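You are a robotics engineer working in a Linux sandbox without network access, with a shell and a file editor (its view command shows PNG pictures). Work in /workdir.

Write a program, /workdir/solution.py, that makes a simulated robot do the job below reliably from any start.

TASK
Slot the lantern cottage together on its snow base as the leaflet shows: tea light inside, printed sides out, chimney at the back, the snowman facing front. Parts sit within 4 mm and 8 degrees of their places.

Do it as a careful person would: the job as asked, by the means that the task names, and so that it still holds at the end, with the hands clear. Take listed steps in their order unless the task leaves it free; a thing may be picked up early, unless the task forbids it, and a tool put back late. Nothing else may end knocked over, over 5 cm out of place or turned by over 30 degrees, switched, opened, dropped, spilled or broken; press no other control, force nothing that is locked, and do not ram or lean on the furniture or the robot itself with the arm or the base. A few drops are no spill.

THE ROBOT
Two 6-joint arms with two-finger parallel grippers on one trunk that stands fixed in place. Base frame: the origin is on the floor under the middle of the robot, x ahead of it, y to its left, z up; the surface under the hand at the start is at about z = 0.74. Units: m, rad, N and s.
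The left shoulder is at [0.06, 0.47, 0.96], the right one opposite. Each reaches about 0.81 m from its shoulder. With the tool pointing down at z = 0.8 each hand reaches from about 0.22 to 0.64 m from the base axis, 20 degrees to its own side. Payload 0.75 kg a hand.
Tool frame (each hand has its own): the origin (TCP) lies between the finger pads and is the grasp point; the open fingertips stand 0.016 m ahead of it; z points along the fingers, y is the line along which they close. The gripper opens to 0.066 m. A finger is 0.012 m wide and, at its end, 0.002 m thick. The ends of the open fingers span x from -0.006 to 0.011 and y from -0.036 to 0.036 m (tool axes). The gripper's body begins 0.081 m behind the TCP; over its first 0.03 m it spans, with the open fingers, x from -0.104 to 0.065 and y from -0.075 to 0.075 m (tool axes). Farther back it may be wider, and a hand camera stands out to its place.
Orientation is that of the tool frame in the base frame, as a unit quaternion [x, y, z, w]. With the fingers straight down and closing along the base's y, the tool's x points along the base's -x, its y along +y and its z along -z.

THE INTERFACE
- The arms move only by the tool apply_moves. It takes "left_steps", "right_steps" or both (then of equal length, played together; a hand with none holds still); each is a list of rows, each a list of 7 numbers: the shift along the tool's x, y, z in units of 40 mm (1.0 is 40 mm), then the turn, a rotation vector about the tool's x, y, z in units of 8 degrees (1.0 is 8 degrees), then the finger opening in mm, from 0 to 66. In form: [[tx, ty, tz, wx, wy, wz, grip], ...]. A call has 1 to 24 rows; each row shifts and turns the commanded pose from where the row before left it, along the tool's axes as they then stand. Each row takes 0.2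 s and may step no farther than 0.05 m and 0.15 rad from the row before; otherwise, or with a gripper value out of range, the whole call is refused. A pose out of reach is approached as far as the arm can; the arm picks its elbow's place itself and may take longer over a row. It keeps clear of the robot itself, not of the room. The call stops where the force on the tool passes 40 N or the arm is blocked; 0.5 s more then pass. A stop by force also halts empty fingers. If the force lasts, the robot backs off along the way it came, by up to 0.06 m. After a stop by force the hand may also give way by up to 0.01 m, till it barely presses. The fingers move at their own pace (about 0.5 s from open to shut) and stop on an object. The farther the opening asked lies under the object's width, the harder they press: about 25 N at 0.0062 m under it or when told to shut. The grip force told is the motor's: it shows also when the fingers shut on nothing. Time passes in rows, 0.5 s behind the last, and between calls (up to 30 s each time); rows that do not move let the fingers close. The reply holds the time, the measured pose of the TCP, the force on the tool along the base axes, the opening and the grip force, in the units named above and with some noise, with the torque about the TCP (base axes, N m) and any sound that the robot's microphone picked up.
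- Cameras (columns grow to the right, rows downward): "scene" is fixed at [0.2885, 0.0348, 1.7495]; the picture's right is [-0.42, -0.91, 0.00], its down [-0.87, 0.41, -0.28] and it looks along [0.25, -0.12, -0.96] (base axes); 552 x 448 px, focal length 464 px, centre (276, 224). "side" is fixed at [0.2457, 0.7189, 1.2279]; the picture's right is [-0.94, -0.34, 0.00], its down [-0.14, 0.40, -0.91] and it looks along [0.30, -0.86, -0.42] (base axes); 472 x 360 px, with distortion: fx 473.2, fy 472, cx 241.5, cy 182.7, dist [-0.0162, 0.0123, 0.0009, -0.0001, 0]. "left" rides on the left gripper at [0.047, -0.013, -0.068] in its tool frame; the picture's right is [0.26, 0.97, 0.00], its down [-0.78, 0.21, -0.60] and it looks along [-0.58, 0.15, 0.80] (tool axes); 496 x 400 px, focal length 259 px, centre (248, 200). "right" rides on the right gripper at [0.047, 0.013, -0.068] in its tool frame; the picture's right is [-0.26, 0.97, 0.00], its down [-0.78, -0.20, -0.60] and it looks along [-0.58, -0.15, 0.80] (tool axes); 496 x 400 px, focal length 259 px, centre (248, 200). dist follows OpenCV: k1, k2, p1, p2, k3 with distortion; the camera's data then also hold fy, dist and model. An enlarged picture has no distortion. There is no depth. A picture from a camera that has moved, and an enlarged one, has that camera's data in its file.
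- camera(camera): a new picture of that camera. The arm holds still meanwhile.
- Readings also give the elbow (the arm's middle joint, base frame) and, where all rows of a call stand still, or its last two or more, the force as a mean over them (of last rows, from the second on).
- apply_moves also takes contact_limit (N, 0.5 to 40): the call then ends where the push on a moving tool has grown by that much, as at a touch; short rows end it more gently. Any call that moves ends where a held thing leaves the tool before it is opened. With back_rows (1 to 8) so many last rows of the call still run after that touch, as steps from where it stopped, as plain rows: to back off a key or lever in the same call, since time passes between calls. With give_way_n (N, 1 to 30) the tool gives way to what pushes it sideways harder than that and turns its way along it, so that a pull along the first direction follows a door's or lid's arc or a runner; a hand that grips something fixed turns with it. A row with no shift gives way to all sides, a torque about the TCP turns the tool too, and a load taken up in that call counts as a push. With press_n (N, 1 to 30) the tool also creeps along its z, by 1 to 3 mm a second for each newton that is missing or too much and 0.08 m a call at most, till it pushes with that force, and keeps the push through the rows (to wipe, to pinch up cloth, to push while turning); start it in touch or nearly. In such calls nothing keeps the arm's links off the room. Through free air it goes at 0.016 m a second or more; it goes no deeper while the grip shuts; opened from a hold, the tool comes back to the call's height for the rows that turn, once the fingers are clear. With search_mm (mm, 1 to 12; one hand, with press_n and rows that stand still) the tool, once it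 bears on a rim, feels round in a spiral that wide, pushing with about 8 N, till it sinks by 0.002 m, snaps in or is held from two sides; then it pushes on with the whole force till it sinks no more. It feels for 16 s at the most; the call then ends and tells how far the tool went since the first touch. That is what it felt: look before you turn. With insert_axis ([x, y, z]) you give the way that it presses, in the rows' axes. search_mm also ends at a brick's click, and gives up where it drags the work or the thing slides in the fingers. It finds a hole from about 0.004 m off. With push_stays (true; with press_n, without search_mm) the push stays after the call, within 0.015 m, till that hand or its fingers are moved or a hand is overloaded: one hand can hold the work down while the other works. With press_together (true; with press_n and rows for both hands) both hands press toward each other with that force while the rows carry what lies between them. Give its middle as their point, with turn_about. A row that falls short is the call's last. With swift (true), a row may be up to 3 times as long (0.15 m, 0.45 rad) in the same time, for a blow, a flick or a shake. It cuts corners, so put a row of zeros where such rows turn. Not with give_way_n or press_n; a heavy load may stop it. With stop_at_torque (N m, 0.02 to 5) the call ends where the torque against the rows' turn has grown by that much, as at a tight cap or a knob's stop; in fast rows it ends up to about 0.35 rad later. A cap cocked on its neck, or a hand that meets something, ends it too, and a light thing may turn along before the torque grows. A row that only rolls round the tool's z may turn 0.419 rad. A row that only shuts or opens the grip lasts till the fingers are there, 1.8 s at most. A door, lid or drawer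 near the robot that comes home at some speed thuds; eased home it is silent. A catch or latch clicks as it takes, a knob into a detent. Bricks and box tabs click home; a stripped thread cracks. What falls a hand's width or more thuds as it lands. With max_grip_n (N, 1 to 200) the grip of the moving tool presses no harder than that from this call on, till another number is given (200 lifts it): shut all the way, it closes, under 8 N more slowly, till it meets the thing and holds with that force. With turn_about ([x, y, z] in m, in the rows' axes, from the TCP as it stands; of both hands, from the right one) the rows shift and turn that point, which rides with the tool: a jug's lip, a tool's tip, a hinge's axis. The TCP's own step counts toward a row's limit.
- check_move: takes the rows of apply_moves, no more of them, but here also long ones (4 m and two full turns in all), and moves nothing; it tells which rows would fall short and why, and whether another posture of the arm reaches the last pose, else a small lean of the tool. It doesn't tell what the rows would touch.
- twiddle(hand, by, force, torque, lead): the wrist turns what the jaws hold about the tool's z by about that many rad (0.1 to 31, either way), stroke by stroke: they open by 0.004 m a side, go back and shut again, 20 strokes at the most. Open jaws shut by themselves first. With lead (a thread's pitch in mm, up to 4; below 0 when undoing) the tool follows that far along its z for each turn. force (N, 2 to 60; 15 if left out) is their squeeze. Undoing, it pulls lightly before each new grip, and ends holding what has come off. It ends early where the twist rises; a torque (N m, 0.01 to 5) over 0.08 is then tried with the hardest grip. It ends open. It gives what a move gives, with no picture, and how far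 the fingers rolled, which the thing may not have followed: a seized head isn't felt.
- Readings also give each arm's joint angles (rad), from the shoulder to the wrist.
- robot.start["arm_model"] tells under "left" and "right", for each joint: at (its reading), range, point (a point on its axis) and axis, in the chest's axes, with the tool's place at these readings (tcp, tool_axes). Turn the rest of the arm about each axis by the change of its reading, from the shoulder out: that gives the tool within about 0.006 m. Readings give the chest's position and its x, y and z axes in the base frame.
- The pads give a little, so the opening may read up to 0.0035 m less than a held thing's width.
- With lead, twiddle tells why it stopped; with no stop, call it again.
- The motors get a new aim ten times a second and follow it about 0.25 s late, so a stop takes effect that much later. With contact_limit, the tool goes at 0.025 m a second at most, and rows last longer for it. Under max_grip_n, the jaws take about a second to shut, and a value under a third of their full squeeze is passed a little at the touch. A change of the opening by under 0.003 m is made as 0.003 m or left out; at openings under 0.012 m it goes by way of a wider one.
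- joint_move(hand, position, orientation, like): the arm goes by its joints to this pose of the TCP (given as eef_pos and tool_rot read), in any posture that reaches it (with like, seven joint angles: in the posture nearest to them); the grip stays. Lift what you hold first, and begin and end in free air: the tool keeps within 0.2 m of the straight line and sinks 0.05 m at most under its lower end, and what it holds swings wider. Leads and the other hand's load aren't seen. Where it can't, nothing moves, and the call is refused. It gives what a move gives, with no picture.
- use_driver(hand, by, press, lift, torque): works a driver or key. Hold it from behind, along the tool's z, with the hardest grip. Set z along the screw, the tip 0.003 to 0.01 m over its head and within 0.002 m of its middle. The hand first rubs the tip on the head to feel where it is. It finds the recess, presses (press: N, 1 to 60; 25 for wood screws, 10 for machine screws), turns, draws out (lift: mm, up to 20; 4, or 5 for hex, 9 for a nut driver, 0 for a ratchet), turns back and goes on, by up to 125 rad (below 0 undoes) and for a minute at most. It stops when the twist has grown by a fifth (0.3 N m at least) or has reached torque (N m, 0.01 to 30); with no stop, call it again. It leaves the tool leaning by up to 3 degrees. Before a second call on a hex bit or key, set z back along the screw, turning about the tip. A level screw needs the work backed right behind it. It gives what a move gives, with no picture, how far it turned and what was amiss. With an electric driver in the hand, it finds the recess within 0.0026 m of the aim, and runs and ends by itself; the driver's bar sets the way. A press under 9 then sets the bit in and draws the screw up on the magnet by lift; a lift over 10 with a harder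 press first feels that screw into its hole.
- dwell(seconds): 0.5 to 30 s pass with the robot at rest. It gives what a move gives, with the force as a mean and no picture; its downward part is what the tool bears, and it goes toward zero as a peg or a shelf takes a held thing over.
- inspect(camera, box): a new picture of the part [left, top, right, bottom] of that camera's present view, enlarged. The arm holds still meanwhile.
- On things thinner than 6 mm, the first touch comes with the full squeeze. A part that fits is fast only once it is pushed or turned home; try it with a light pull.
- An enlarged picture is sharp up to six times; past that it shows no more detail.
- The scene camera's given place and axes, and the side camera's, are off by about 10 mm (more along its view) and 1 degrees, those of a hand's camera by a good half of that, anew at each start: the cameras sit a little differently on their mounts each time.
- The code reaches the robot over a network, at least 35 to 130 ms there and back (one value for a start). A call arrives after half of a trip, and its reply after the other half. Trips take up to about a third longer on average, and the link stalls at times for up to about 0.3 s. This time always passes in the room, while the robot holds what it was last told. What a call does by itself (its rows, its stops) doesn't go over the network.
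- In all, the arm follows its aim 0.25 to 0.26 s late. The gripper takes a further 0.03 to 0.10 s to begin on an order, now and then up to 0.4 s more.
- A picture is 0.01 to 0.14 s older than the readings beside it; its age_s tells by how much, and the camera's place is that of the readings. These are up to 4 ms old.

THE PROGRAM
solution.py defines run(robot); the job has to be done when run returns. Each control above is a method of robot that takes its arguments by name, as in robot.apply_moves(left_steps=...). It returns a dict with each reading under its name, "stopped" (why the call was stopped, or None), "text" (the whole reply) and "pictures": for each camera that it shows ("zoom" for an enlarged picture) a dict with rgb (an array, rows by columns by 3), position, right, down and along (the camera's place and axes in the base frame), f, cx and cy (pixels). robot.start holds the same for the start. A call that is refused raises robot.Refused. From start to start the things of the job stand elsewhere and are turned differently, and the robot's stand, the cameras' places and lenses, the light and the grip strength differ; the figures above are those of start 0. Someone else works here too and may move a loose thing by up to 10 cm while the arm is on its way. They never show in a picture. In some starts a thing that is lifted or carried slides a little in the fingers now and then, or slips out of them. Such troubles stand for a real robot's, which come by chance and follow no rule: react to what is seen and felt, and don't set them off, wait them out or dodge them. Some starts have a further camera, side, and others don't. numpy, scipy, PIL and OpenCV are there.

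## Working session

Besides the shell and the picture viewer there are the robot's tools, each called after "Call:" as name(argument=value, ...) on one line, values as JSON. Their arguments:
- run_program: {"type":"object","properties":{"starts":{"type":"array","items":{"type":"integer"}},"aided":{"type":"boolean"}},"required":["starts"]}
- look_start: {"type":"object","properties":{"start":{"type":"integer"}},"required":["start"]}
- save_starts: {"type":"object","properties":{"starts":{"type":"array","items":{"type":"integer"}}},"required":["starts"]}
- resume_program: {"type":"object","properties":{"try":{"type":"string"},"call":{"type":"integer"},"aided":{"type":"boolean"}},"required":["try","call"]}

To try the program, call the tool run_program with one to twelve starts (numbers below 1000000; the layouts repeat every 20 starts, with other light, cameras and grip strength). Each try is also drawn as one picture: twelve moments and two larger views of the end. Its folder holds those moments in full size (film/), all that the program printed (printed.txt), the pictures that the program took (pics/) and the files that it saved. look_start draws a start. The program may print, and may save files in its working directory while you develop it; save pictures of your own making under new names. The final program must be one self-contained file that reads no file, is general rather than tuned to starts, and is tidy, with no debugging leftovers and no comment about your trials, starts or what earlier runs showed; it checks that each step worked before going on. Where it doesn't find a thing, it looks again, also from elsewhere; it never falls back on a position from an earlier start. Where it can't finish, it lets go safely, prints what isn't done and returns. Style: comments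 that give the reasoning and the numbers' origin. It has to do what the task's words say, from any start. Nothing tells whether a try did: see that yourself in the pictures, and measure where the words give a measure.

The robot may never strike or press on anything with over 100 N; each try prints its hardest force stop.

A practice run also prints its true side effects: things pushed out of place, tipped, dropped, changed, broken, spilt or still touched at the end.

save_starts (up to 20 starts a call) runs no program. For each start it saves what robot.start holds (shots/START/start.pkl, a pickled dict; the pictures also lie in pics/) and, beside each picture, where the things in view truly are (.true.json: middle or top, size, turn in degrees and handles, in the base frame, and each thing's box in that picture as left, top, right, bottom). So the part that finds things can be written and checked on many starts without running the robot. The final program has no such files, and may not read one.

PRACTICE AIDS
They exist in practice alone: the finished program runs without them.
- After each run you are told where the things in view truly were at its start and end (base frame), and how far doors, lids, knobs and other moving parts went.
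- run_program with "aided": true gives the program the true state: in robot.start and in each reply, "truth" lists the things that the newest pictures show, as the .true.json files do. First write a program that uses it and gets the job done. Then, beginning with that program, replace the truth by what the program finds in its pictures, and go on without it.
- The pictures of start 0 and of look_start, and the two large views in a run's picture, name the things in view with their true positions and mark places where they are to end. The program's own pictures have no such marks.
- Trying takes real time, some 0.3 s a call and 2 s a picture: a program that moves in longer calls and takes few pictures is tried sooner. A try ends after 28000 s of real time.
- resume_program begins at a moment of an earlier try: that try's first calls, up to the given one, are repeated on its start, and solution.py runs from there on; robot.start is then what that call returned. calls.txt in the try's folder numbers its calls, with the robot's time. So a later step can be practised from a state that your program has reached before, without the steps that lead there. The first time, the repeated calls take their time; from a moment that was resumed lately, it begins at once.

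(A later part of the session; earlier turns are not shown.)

Call:
run_program(starts=[13,2])

```text
start 13: the program ran to its end; ended at 89 s after 138 calls; force stops 0; side effects: none; picture: runs/024_start13/film.png
truly, at the start (base frame, m): back gable middle [0.6, 0.245, 0.807], turned -90.0 degrees; door gable middle [0.6, 0.14, 0.807], turned -90.0 degrees; side wall middle [0.52, 0.245, 0.788], turned -90.0 degrees; side wall middle [0.52, 0.15, 0.788], turned -90.0 degrees; tall fir foot middle [0.6, -0.225, 0.786], turned -90.0 degrees; tall fir top middle [0.6, -0.32, 0.801], turned -90.0 degrees; short fir foot middle [0.52, -0.225, 0.78], turned -90.0 degrees; short fir top middle [0.52, -0.32, 0.791], turned -90.0 degrees; picket fence middle [0.43, -0.23, 0.774], turned -90.0 degrees; snowman middle [0.43, -0.32, 0.783], turned -90.0 degrees; battery tea light middle [0.415, 0.125, 0.767], turned 90.0 degrees; snowy roof middle [0.42, 0.23, 0.78], turned -90.0 degrees; chimney middle [0.395, -0.11, 0.768], turned -90.0 degrees; snow base middle [0.52, -0.04, 0.759], turned -90.0 degrees; blue project board middle [0.5, -0.04, 0.751], turned -90.0 degrees
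truly, at the end (base frame, m): back gable middle [0.6, 0.245, 0.807], turned -90.0 degrees; door gable middle [0.6, 0.14, 0.807], turned -90.0 degrees; side wall middle [0.52, 0.245, 0.788], turned -90.0 degrees; side wall middle [0.52, 0.15, 0.788], turned -90.0 degrees; tall fir foot middle [0.6, -0.225, 0.786], turned -90.0 degrees; tall fir top middle [0.6, -0.32, 0.801], turned -90.0 degrees; short fir foot middle [0.52, -0.225, 0.78], turned -90.0 degrees; short fir top middle [0.52, -0.32, 0.791], turned -90.0 degrees; picket fence middle [0.43, -0.23, 0.774], turned -90.0 degrees; snowman middle [0.43, -0.32, 0.783], turned -90.0 degrees; battery tea light middle [0.415, 0.125, 0.767], turned 90.0 degrees; snowy roof middle [0.42, 0.23, 0.78], turned -90.0 degrees; chimney middle [0.395, -0.11, 0.768], turned -90.0 degrees; blue project board middle [0.5, -0.04, 0.751], turned -90.0 degrees; snow base middle [0.52, -0.04, 0.759], turned -90.0 degrees; leaflet middle [0.791, -0.013, 0.873], turned -85.0 degrees

{'check_move': 17, 'apply_moves': 106, 'dwell': 7} placed 0 real 131 cpu 0 sim 89 calls 138 pics 0

start 2: the program ran to its end; ended at 90 s after 138 calls; force stops 0; side effects: none; picture: runs/024_start2/film.png
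truly, at the start (base frame, m): back gable middle [0.55, 0.195, 0.807], turned -90.0 degrees; door gable middle [0.55, 0.09, 0.807], turned -90.0 degrees; side wall middle [0.47, 0.195, 0.788], turned -90.0 degrees; side wall middle [0.47, 0.1, 0.788], turned -90.0 degrees; tall fir foot middle [0.55, -0.275, 0.786], turned -90.0 degrees; tall fir top middle [0.55, -0.37, 0.801], turned -90.0 degrees; short fir foot middle [0.47, -0.275, 0.78], turned -90.0 degrees; short fir top middle [0.47, -0.37, 0.791], turned -90.0 degrees; picket fence middle [0.38, -0.28, 0.774], turned -90.0 degrees; snowman middle [0.38, -0.37, 0.783], turned -90.0 degrees; battery tea light middle [0.365, 0.075, 0.767], turned 90.0 degrees; snowy roof middle [0.37, 0.18, 0.78], turned -90.0 degrees; chimney middle [0.29, -0.15, 0.754], turned 92.0 degrees; snow base middle [0.47, -0.09, 0.759], turned -90.0 degrees; blue project board middle [0.45, -0.09, 0.751], turned -90.0 degrees
truly, at the end (base frame, m): back gable middle [0.55, 0.195, 0.807], turned -90.0 degrees; door gable middle [0.55, 0.09, 0.807], turned -90.0 degrees; side wall middle [0.47, 0.195, 0.788], turned -90.0 degrees; side wall middle [0.47, 0.1, 0.788], turned -90.0 degrees; tall fir foot middle [0.55, -0.275, 0.786], turned -90.0 degrees; tall fir top middle [0.55, -0.37, 0.801], turned -90.0 degrees; short fir foot middle [0.47, -0.275, 0.78], turned -90.0 degrees; short fir top middle [0.47, -0.37, 0.791], turned -90.0 degrees; picket fence middle [0.38, -0.28, 0.774], turned -90.0 degrees; snowman middle [0.38, -0.37, 0.783], turned -90.0 degrees; battery tea light middle [0.365, 0.075, 0.767], turned 90.0 degrees; snowy roof middle [0.37, 0.18, 0.78], turned -90.0 degrees; chimney middle [0.29, -0.15,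 0.754], turned 92.0 degrees; snow base middle [0.47, -0.09, 0.759], turned -90.0 degrees; blue project board middle [0.45, -0.09, 0.751], turned -90.0 degrees; leaflet middle [0.73, -0.04, 0.873], turned -95.0 degrees

{'check_move': 17, 'apply_moves': 108, 'dwell': 7} placed 0 real 134 cpu 0 sim 90 calls 138 pics 0
```

```bash
cd /workdir; cat runs/024_start13/trace.txt | cut -c1-420; tail -9 runs/024_start2/trace.txt
```

```text
board [405.  95. 750.   0.   0.   0.]
right hand would fall short: row 1 (row 1: the arm would meet the robot's body; short by 0.027 m and 0.0 rad; no clear posture reaches the last pose from here)
{'stopped': None, 'right hand would fall short': "row 1 (row 1: the arm would meet the robot's body; short by 0.027 m and 0.0 rad; no clear posture reaches the last pose from here)"}
every row is in reach
{'stopped': None, 'every row is in reach': ''}
down 0 0 770 min x 201.25 wrist pt [ 136.2 -182.   880. ] centre [ 201.2 -150.   970. ] right hand would fall short: row 1 (row 1: the arm would meet the robot's body; short by 0.009 m and 0.0 rad; 
down 0 0 900 min x 124.0625 wrist pt [  59.1 -182.  1010. ] centre [ 124.1 -150.  1100. ] right hand would fall short: row 1 (row 1: the arm would meet the robot's body; short by 0.009 m and 0.0 rad; 
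down 90 0 770 min x 233.75 wrist pt [ 158.8 -115.   895. ] centre [ 233.8 -150.   970. ] right hand would fall short: row 1 (row 1: the arm would meet the robot's body; short by 0.009 m and 0.052 rad
down 90 0 900 min x 124.0625 wrist pt [  49.1 -120.5 1025. ] centre [ 124.1 -150.  1100. ] right hand would fall short: row 1 (row 1: the arm would meet the robot's body; short by 0.009 m and 0.052 rad
down 150 0 770 min x 229.6875 wrist pt [ 123.6 -125.7  910. ] centre [ 229.7 -150.   970. ] right hand would fall short: row 1 (row 1: the arm would meet the robot's body; short by 0.007 m and 0.052 rad
down 150 0 900 min x 124.0625 wrist pt [  18.  -125.7 1040. ] centre [ 124.1 -150.  1100. ] right hand would fall short: row 1 (row 1: the arm would meet the robot's body; short by 0.007 m and 0.052 rad
lean 0 -20 770 min x 262.1875 wrist pt [ 163.5 -182.   851.1] centre [ 193.8 -150.   957.9] right hand would fall short: row 1 (row 1: the arm would meet the robot's body; short by 0.008 m and 0.017 rad
lean 0 -20 900 min x 124.0625 wrist pt [  25.4 -182.   981.1] centre [  55.7 -150.  1087.9] right hand would fall short: row 1 (row 1: the arm would meet the robot's body; short by 0.008 m and 0.017 rad
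lean 0 -35 770 min x 274.375 wrist pt [ 158.  -182.   822.8] centre [ 159.7 -150.   933.8] right hand would fall short: row 1 (row 1: the arm would meet the robot's body; short by 0.006 m and 0.017 rad
lean 0 -35 900 min x 124.0625 wrist pt [   7.7 -182.   952.8] centre [   9.3 -150.  1063.8] right hand would fall short: row 1 (row 1: the arm would meet the robot's body; short by 0.006 m and 0.017 rad
lean 90 -35 770 min x 290.625 wrist pt [ 157.5 -115.   829.4] centre [ 175.9 -150.   933.8] right hand would fall short: row 1 (row 1: the arm would meet the robot's body; short by 0.01 m and 0.052 rad;
lean 90 -35 900 min x 124.0625 wrist pt [  -9.1 -115.   959.4] centre [   9.3 -150.  1063.8] right hand would fall short: row 1 (row 1: the arm would meet the robot's body; short by 0.01 m and 0.052 rad;
joints [ 47.9  36.   74.5   0.   69.1 137.9] sag [ 0.1 -0.6  0.5  0.  -0.4  0.2]
ramp 0 [-0.35, -0.44, -0.51, -0.61, 0.27, 0.16, 0.06, -0.04, -0.14]
ramp 0.4 [-0.19, 0.26, 0.19, 0.08, -0.04, -0.14, 0.1, -0.0, -0.12]
up [0.0, -0.57, 0.0, -0.0, 0.37, 0.0]
now mean [ 0.   1.3 -0.4] sd [0.77, 1.15, 1.12] joint mean [-0.13, -0.23, 0.5, 0.06, -0.36, -0.09] sd [0.04, 0.13, 0.04, 0.12, 0.18, 0.09] drift [ 0.  -0.1  0. ]
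dith mean [-0.2  1.1 -0.6] sd [1.32, 0.76, 1.13] joint mean [-0.06, -0.2, 0.49, -0.01, -0.36, -0.17] sd [0.03, 0.13, 0.06, 0.14, 0.18, 0.18] drift [-0.  -0.1 -1. ]
dithslow mean [-1.2  0.8 -2.4] sd [0.77, 0.91, 1.0] joint mean [0.02, 0.09, 0.33, 0.04, -0.25, 0.05] sd [0.02, 0.11, 0.02, 0.09, 0.21, 0.11] drift [ 0.  -0.1  0. ]
dithfast mean [-0.5  0.2 -0.1] sd [0.68, 0.53, 1.04] joint mean [0.04, -0.04, 0.1, -0.03, -0.01, -0.08] sd [0.01, 0.12, 0.06, 0.08, 0.14, 0.14] drift [-0.   0.  -0.2]
long mean [0.2 0.1 0.3] sd [0.81, 0.56, 0.57] joint mean [0.01, -0.16, 0.22, -0.07, -0.22, -0.05] sd [0.01, 0.08, 0.04, 0.16, 0.09, 0.17] drift [-0.  -0.4 -0.2]
joints [ 47.9  36.5  74.2   0.3  69.1 137.9] sag [ 0.1 -0.4  0.6 -0.6 -0.3  0.3]
ramp 0 [-0.07, -0.17, -0.27, -0.38, -0.38, -0.48, -0.58, -0.4, -0.47]
ramp 0.4 [-0.38, -0.38, -0.28, -0.37, -0.47, -0.19, -0.3, -0.4, -0.49]
up [0.0, -0.57, 0.0, -0.0, 0.38, 0.0]
now mean [-1.5  2.2 -1.8] sd [1.17, 0.75, 1.2] joint mean [0.01, -0.17, 0.68, -0.1, -0.31, 0.02] sd [0.03, 0.14, 0.12, 0.08, 0.22, 0.08] drift [ 0.1 -0.1 -0.1]
dith mean [-2.7  2.7 -1.8] sd [0.93, 1.25, 0.69] joint mean [0.03, -0.36, 1.04, -0.02, -0.44, -0.04] sd [0.01, 0.12, 0.22, 0.09, 0.22, 0.11] drift [ 0.1 -0.1 -0.1]
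dithslow mean [-3.3  3.9 -2.4] sd [0.56, 0.54, 0.54] joint mean [0.01, -0.32, 1.08, -0.06, -0.27, 0.12] sd [0.02, 0.08, 0.14, 0.03, 0.21, 0.1] drift [ 0.1 -0.1  0. ]
dithfast mean [-3.7  3.2 -1.8] sd [0.55, 0.7, 1.13] joint mean [0.03, -0.39, 1.08, 0.07, -0.28, 0.01] sd [0.01, 0.21, 0.21, 0.13, 0.17, 0.15] drift [-0.1 -0.1 -0.1]
long mean [-3.   3.6 -1.5] sd [0.93, 0.85, 0.59] joint mean [0.03, -0.32, 0.91, -0.11, -0.12, 0.08] sd [0.01, 0.13, 0.12, 0.14, 0.24, 0.17] drift [-0.3 -0.1 -0.2]
```

```bash
cd /workdir; wc -l dev/*.py dev/mk.sh; cat dev/mk.sh; cat dev/p1_geom.py; cat dev/p5_link.py
```

```text
    65 dev/dv.py
    20 dev/e1.py
    25 dev/e2.py
    17 dev/e3.py
    18 dev/e4.py
     7 dev/e5.py
     5 dev/ed.py
   107 dev/hooks.py
    58 dev/lib0.py
    65 dev/mock.py
    14 dev/mont.py
    17 dev/old_p3.py
     5 dev/ov.py
    65 dev/p1_geom.py
    80 dev/p2_shape.py
   136 dev/p3_model.py
   328 dev/p4_vision.py
    44 dev/p5_link.py
   284 dev/p6_arm.py
   368 dev/p7_scene.py
   310 dev/p8_skills.py
   161 dev/p9_job.py
    13 dev/plot.py
   113 dev/pm.py
     9 dev/reg.py
    15 dev/show.py
    10 dev/tru.py
    45 dev/x1.py
     2 dev/mk.sh
  2406 total
#!/bin/bash
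cd /workdir; cat dev/p[1-8]_*.py ${1:-dev/p9_job.py} dev/hooks.py > solution.py; python3 -c "import solution"
import itertools

import cv2
import numpy as np
from scipy.spatial import cKDTree
from scipy.spatial.transform import Rotation

# ---------------------------------------------------------------------------------------------
# Poses. Lengths are in mm throughout; metres appear only where the robot is read.
# ---------------------------------------------------------------------------------------------

X_AXIS, Y_AXIS, Z_AXIS = np.eye(3)
DEG = np.pi / 180


def unit(v):
    v = np.asarray(v, float)
    return v / np.linalg.norm(v)


def frame(rot=np.eye(3), at=(0, 0, 0)):
    pose = np.eye(4)
    pose[:3, :3], pose[:3, 3] = rot, at
    return pose


def shift(x=0.0, y=0.0, z=0.0):
    return frame(at=(x, y, z))


def turn(axis, degrees):
    return frame(Rotation.from_rotvec(unit(axis) * degrees * DEG).as_matrix())


def inverse(pose):
    return frame(pose[:3, :3].T, -pose[:3, :3].T @ pose[:3, 3])


def apply(pose, points):
    return np.asarray(points, float) @ pose[:3, :3].T + pose[:3, 3]


def to_pose(six):
    """A pose from a shift (mm) and a rotation vector (degrees)."""
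    return frame(Rotation.from_rotvec(np.asarray(six[3:], float) * DEG).as_matrix(), six[:3])


def to_six(pose):
    return np.r_[pose[:3, 3], Rotation.from_matrix(pose[:3, :3]).as_rotvec() / DEG]


def squared_up(pose):
    """The nearest pose whose axes are exactly at right angles; readings come rounded."""
    u, _, vt = np.linalg.svd(pose[:3, :3])
    return frame(u @ vt, pose[:3, 3])


def heading(v):
    return np.arctan2(v[1], v[0]) / DEG


def wrap(degrees, period=360):
    return (degrees + period / 2) % period - period / 2


# ---------------------------------------------------------------------------------------------
# An arm's kinematics, from the robot's own model. Joint angles are in degrees.
# ---------------------------------------------------------------------------------------------

def gap_between(start, end):
    """The shift and the turn from one pose to another, in the axes that both are given in."""
    return np.r_[end[:3, 3] - start[:3, 3], to_six(end @ inverse(start))[3:]]


def moved_by(pose, gap):
    return frame(to_pose(gap)[:3, :3] @ pose[:3, :3], pose[:3, 3] + gap[:3])


class Linkage:
    def __init__(self, model, chest):
        self.used = [i for i, axis in enumerate(model["axis"]) if any(axis)]
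        self.zero = np.array(model["at"])[self.used] / DEG
        self.limits = np.array(model["range"])[self.used] / DEG
        self.points = apply(chest, 1000 * np.array(model["point"])[self.used])
        self.axes = np.array([unit(model["axis"][i]) for i in self.used]) @ chest[:3, :3].T
        self.tool = squared_up(chest @ frame(np.array(model["tool_axes"]).T, 1000 * np.array(model["tcp"])))
        self.shoulder = self.points[1]

    def forward(self, joints):
        """The tool's pose, and how it shifts and turns for a degree of each joint."""
        turns = Rotation.from_rotvec(self.axes * (joints - self.zero)[:, None] * DEG).as_matrix()
        chain, axes, points = np.eye(4), [], []
        for axis, point, rot in zip(self.axes, self.points, turns):
            axes.append(chain[:3, :3] @ axis)
            points.append(apply(chain, point))
            chain = chain @ frame(rot, point - rot @ point)
        tool = chain @ self.tool
        return tool, np.c_[np.cross(axes, tool[:3, 3] - np.array(points)) * DEG, axes].T

    def solve(self, pose, joints):
        """The joint angles near the given ones that reach the pose, or None."""
        for _ in range(40):
            tool, slopes = self.forward(joints)
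            gap = gap_between(tool, pose)
            if np.abs(gap).max() < 0.005:
                return joints
            step = np.linalg.solve(slopes.T @ slopes + 1e-3 * np.eye(6), slopes.T @ gap)
            joints = joints + step * min(1, 20 / np.abs(step).max())
        return None
```

```bash
cd /workdir; cat dev/p6_arm.py
```

```text
# ---------------------------------------------------------------------------------------------
# Where the hands truly are. The readings are off by some millimetres and degrees, smoothly with
# the posture, so a Kalman filter learns an error for each joint along with the board's pose.
# ---------------------------------------------------------------------------------------------

def adjoint(pose):
    """Carries a small shift and turn from a pose's own axes into those it is given in."""
    rot, out = pose[:3, :3], np.zeros((6, 6))
    out[:3, :3] = out[3:, 3:] = rot
    out[:3, 3:] = np.cross(pose[:3, 3], rot.T).T * DEG
    return out


class Reckoner:
    """The state: the board's pose, then for each arm six joint errors and the tool's offset."""

    def __init__(self, board):
        self.board = board
        self.errors, self.offsets = [np.zeros(6), np.zeros(6)], [np.eye(4), np.eye(4)]
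        self.seen_at = [None, None]
        self.cov = np.diag(np.square([15, 15, 8, 0.4, 0.4, 2] + [1, 1, 1.5, 2, 2, 2, 2, 2, 2, 1, 1, 1] * 2))

    def hand_at(self, arm, joints):
        """The hand's pose on the board when the joints read so."""
        return inverse(self.board) @ arm.link.forward(joints + self.errors[arm.index])[0] @ self.offsets[arm.index]

    def joints_for(self, arm, pose, near):
        """What the joints must read for the hand to have this pose on the board, or None."""
        errors = self.errors[arm.index]
        joints = arm.link.solve(self.board @ pose @ inverse(self.offsets[arm.index]), near + errors)
        return None if joints is None else joints - errors

    def expect(self, arm):
        """How the hand's pose depends on the state, the state's spread here, and the pose's spread."""
        first, last = 6 + 12 * arm.index, self.seen_at[arm.index]
        cov = self.cov.copy()
        if last is not None:  # the errors change by about a hundredth of the joints' travel
            drift = min(0.008 * np.linalg.norm(arm.joints - last), 0.5) * np.array([0.3, 0.5, 0.7, 1, 1, 1])
            cov[first:first + 6, first:first + 6] += np.diag(drift ** 2)
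        tool, slopes = arm.link.forward(arm.joints)
        rows = np.zeros((6, len(cov)))
        rows[:, :6] = -adjoint(inverse(arm.hand.pose))
        rows[:, first:first + 6] = np.kron(np.eye(2), tool[:3, :3].T) @ slopes
        rows[:, first + 6:first + 12] = np.eye(6)
        return rows, cov, rows @ cov @ rows.T + np.diag(np.square([0.4, 0.4, 0.4, 0.1, 0.1, 0.1]))

    def learn(self, arm, expectation, change, spread):
        """Takes over what a fit found: a change of the hand's pose, and the spread that is left."""
        rows, cov, before = expectation
        gain = cov @ rows.T @ np.linalg.inv(before)
        step = (gain @ change).reshape(-1, 6)
        self.cov = cov - gain @ (before - spread) @ gain.T
        self.board = self.board @ to_pose(step[0])
        for k in (0, 1):
            self.errors[k] = self.errors[k] + step[1 + 2 * k]
            self.offsets[k] = self.offsets[k] @ to_pose(step[2 + 2 * k])
        self.seen_at[arm.index] = arm.joints.copy()

    def doubt_board(self, mm, degrees):
        self.cov[:6, :6] += np.diag(np.square([mm, mm, 0, 0, 0, degrees]))


# ---------------------------------------------------------------------------------------------
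# Moving. Friction lets each joint rest anywhere in a band around its aim, so the aim is set
# ahead by half that band in the direction in which the joint is to go.
# ---------------------------------------------------------------------------------------------

FRICTION = np.array([0.16, 0.75, 0.25, 0.12, 0.15, 0.2])  # half the band, degrees, from the readings
STRETCH = 592.0  # shoulder to wrist: 606 mm with a straight elbow, less a margin for the errors


class Trouble(Exception):
    """Something didn't work; the step may be tried afresh."""


class Lost(Trouble):
    """A part isn't where it was believed to be."""


def read_pose(readings, side):
    rot = Rotation.from_quat(readings[side + "_tool_rot"]).as_matrix()
    return frame(rot, 1000 * np.array(readings[side + "_eef_pos"]))


def camera_pose(data):
    return squared_up(frame(np.c_[data["right"], data["down"], data["along"]], 1000 * np.array(data["position"])))


def eased(rows):
    """Shares of a way, from 0 to 1, that start and end slowly: the joints then don't overshoot."""
    t = np.linspace(0, 1, rows + 1)
    return t * t * (3 - 2 * t)


def rows_for(gap, pace):
    """How many eased rows keep a move under pace (mm a row) and under 6.5 degrees a row."""
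    return max(2, int(np.ceil(1.5 * max(np.linalg.norm(gap[:3]) / pace, np.linalg.norm(gap[3:]) / 6.5))))


class Arm:
    def __init__(self, rig, side):
        start = rig.robot.start
        self.rig, self.side, self.index = rig, side, ("left", "right").index(side)
        chest = squared_up(frame(np.array(start["chest axes"]).T, 1000 * np.array(start["chest position"])))
        self.link = Linkage(start["arm_model"][side], chest)
        self.aim = read_pose(start, side)  # the commanded pose, from which the next row starts
        self.sag = np.array([0, -0.5, 0, 0, 0, 0])  # the middle of the friction band; it is learnt
        self.grip = 66.0
        self.hand = Node(name=side + " hand")
        self.camera = Node(inverse(self.aim) @ camera_pose(start["pictures"][side]), self.hand)
        self.tips = [Node(parent=self.hand, shape=finger_shape(s, FINGER[:2]), sharp=False) for s in (1, -1)]
        self.roots = [Node(parent=tip, shape=finger_shape(s, FINGER[1:]), sharp=False)
                      for s, tip in zip((1, -1), self.tips)]
        self.wrist = Node(parent=self.hand, shape=wrist_shape(), sharp=False)
        self.update(start)

    def update(self, readings):
        self.reading = read_pose(readings, self.side)
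        # The joints are told to 0.1 degrees; the tool's pose, told to 0.1 mm, refines them.
        coarse = np.array(readings[self.side + "_joint angles"])[self.link.used] / DEG
        tool, slopes = self.link.forward(coarse)
        weights = np.array([0.4, 0.4, 0.4, 0.5, 0.5, 0.5])
        self.joints = coarse + np.linalg.lstsq(np.r_[slopes * weights[:, None], np.eye(6)], np.r_[
            gap_between(tool, self.reading) * weights, np.zeros(6)], rcond=None)[0]
        self.opening = 1000 * readings[self.side + "_opening"]
        self.force = np.array(readings[self.side + "_contact_force"])
        for sign, tip in zip((1, -1), self.tips):
            tip.pose = shift(y=sign * self.opening / 2)
        self.hand.pose = self.rig.reckoner.hand_at(self, self.joints)

    def posture(self, pose):
        """The joints for a pose on the board with the elbow up and the wrist unflipped, or None."""
        world = self.rig.reckoner.board @ pose
        reach = apply(world, [0, 0, -200]) - self.link.shoulder  # to the wrist's centre
        if not 200 < np.linalg.norm(reach) < STRETCH:
            return None
        guess = np.array([heading(reach) * self.link.axes[0, 2], 25, 75, 0, 80, 0])
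        guess[5] = min(range(-150, 151, 60), key=lambda roll: np.linalg.norm(
            gap_between(self.link.forward(np.r_[guess[:5], roll])[0], world)[3:]))
        joints = self.rig.reckoner.joints_for(self, pose, guess)
        if joints is None:
            return None
        joints[5] = wrap(joints[5])
        low, high = self.link.limits.T
        return joints if joints[4] > 20 and (joints > low + 5).all() and (joints < high - 5).all() else None

    def line(self, goal, pace=20, start=None):
        """The joints along a straight way to a pose on the board."""
        path = [self.joints if start is None else start]
        begin = self.rig.reckoner.hand_at(self, path[0])
        gap = gap_between(begin, goal)
        for share in eased(rows_for(gap, pace))[1:]:
            path.append(self.rig.reckoner.joints_for(self, moved_by(begin, gap * share), path[-1]))
            if path[-1] is None:
                raise Trouble(f"the {self.side} arm can't reach")
        return path

    def swing(self, start, end, pace=30):
        """The joints along an even way between two postures."""
        poses = [self.link.forward(start + (end - start) * s)[0] for s in np.linspace(0, 1, 9)]
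        longest = np.max([np.abs(gap_between(a, b)) for a, b in zip(poses, poses[1:])], 0)
        return [start + (end - start) * s for s in eased(rows_for(8 * longest, pace))]

    def aims_along(self, path):
        """The poses to command for a path. The first only takes up the friction."""
        ways = np.diff(path, axis=0)
        self.ways = np.sign(ways) * (np.abs(ways).sum(0) > 0.03)
        leads = self.sag + FRICTION * np.r_[self.ways[:1], self.ways]
        return [self.link.forward(joints + lead)[0] for joints, lead in zip(path, leads)]

    def rows_to(self, aims):
        """The rows that lead the commanded pose through the aims."""
        rows = []
        for aim in aims:
            gap = gap_between(self.aim, aim)
            parts = int(max(np.linalg.norm(gap[:3]) / 48, np.linalg.norm(gap[3:]) / 8.3)) + 1
            for _ in range(parts):
                after = moved_by(self.aim, gap / parts)
                rows.append([*(to_six(inverse(self.aim) @ after) / [40, 40, 40, 8, 8, 8]).tolist(), self.grip])
                self.aim = after
        return rows

    def lag(self):
        aimed = self.link.solve(self.aim, self.joints)
        return self.sag if aimed is None else aimed - self.joints

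    def learn_sag(self, path):
        """After a path through free air, the joints' lag tells where their friction bands lie."""
        lag, ways = self.lag(), self.ways[-1]
        moved = (self.joints - path[max(len(path) - 6, 0)]) * ways > 0.15
        self.sag = np.where(moved, 0.4 * self.sag + 0.6 * (lag - FRICTION * ways), self.sag)
        self.sag = np.clip(self.sag, lag - FRICTION, lag + FRICTION)

    def follow(self, path, learn=True):
        self.rig.together({self: path}, learn)

        self.grip = float(opening)
        self.rig.play({self: self.rows_to([self.aim] * 2)})

    def nudged(self, joints, point, place):
        """The joints that bring a point of the hand to a place nearby, with three joints alone.

        Joints that stay put add no friction errors, and the wrist has the shortest levers.
        """
        joints = joints.copy()
        for _ in range(2):
            spots = [apply(self.rig.reckoner.hand_at(self, joints + step), point)
                     for step in np.r_[np.zeros((1, 6)), 0.1 * np.eye(6)]]
            slopes = (np.array(spots[1:]) - spots[0]).T / 0.1
            for used in ([1, 3, 4], [1, 2, 3], [1, 2, 4], [0, 1, 2]):
                if np.linalg.svd(slopes[:, used])[1][-1] > 2.2:  # mm a degree
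                    break
            joints[used] += np.linalg.solve(slopes[:, used], place - spots[0])
        return joints

    def settle(self, point, place, slack, tries=5):
        """Brings a point of the hand down to a place, within slack sideways.

        A stroke lands within about 0.4 mm of the last like it, so it is repeated with a trim. Both
        wrist joints take a run-up each time, or a small trim would be lost in their friction.
        """
        target = np.array(place, float)
        end = self.nudged(self.joints, point, target)
        run_up = self.nudged(end, point, target + 5 * Z_AXIS) - end
        run_up[3:5] = np.copysign(np.maximum(np.abs(run_up[3:5]), 0.45), run_up[3:5])
        for _ in range(tries):
            end = self.nudged(self.joints, point, target)
            self.follow([self.joints] + [end + share * run_up for share in (1, 0.99, 0.5, 0)], learn=False)
            miss = place - apply(self.hand.pose, point)
            if np.abs(miss[:2]).max() < slack and abs(miss[2]) < 1.5:
                return True
            target += 0.8 * np.clip(miss, -3, 3)
        return False

    def sink(self, point, depth):
        """Carries on downward from the commanded pose, so that the joints keep their lag."""
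        spot, joints, aims = apply(self.hand.pose, point), self.joints, []
        lag = self.lag()
        for share in np.linspace(0, 1, int(depth / 3.1) + 2)[1:]:
            joints = self.nudged(joints, point, spot - share * depth * Z_AXIS)
            aims.append(self.link.forward(joints + lag)[0])
        self.rig.play({self: self.rows_to(aims)})

    def relax(self):
        """Takes the push off whatever the hand holds or touches."""
        self.rig.play({self: self.rows_to([self.link.forward(self.joints + self.sag)[0]] * 2)})


class Rig:
    """The robot's calls, with the arms' state kept up to date."""

    def __init__(self, robot, board):
        self.robot, self.reckoner = robot, Reckoner(board)
        self.arms = self.left, self.right = Arm(self, "left"), Arm(self, "right")

    def note(self, reply):
        for arm in self.arms:
            arm.update(reply)
        return reply

    def together(self, paths, learn=True):
        self.play({arm: arm.rows_to(arm.aims_along(path)) for arm, path in paths.items()})
        for arm, path in paths.items():
            if learn:
                arm.learn_sag(path)

    def set_grips(self, opening):
        for arm in self.arms:
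            arm.grip = float(opening)
        self.play({arm: arm.rows_to([arm.aim] * 3) for arm in self.arms})

    def play(self, rows):
        longest = max(len(own) for own in rows.values())
        steps = {arm.side + "_steps": own + [[0.0] * 6 + [arm.grip]] * (longest - len(own)) for arm, own in rows.items()}
        calls = -(-longest // 24)
        for chunk in np.array_split(np.arange(longest), calls):
            reply = self.note(self.robot.apply_moves(**{key: own[chunk[0]:chunk[-1] + 1] for key, own in steps.items()}))
            if reply["stopped"]:
                for arm in rows:
                    arm.aim = arm.reading
                raise Trouble(f"the move was stopped: {reply['stopped']}")
```

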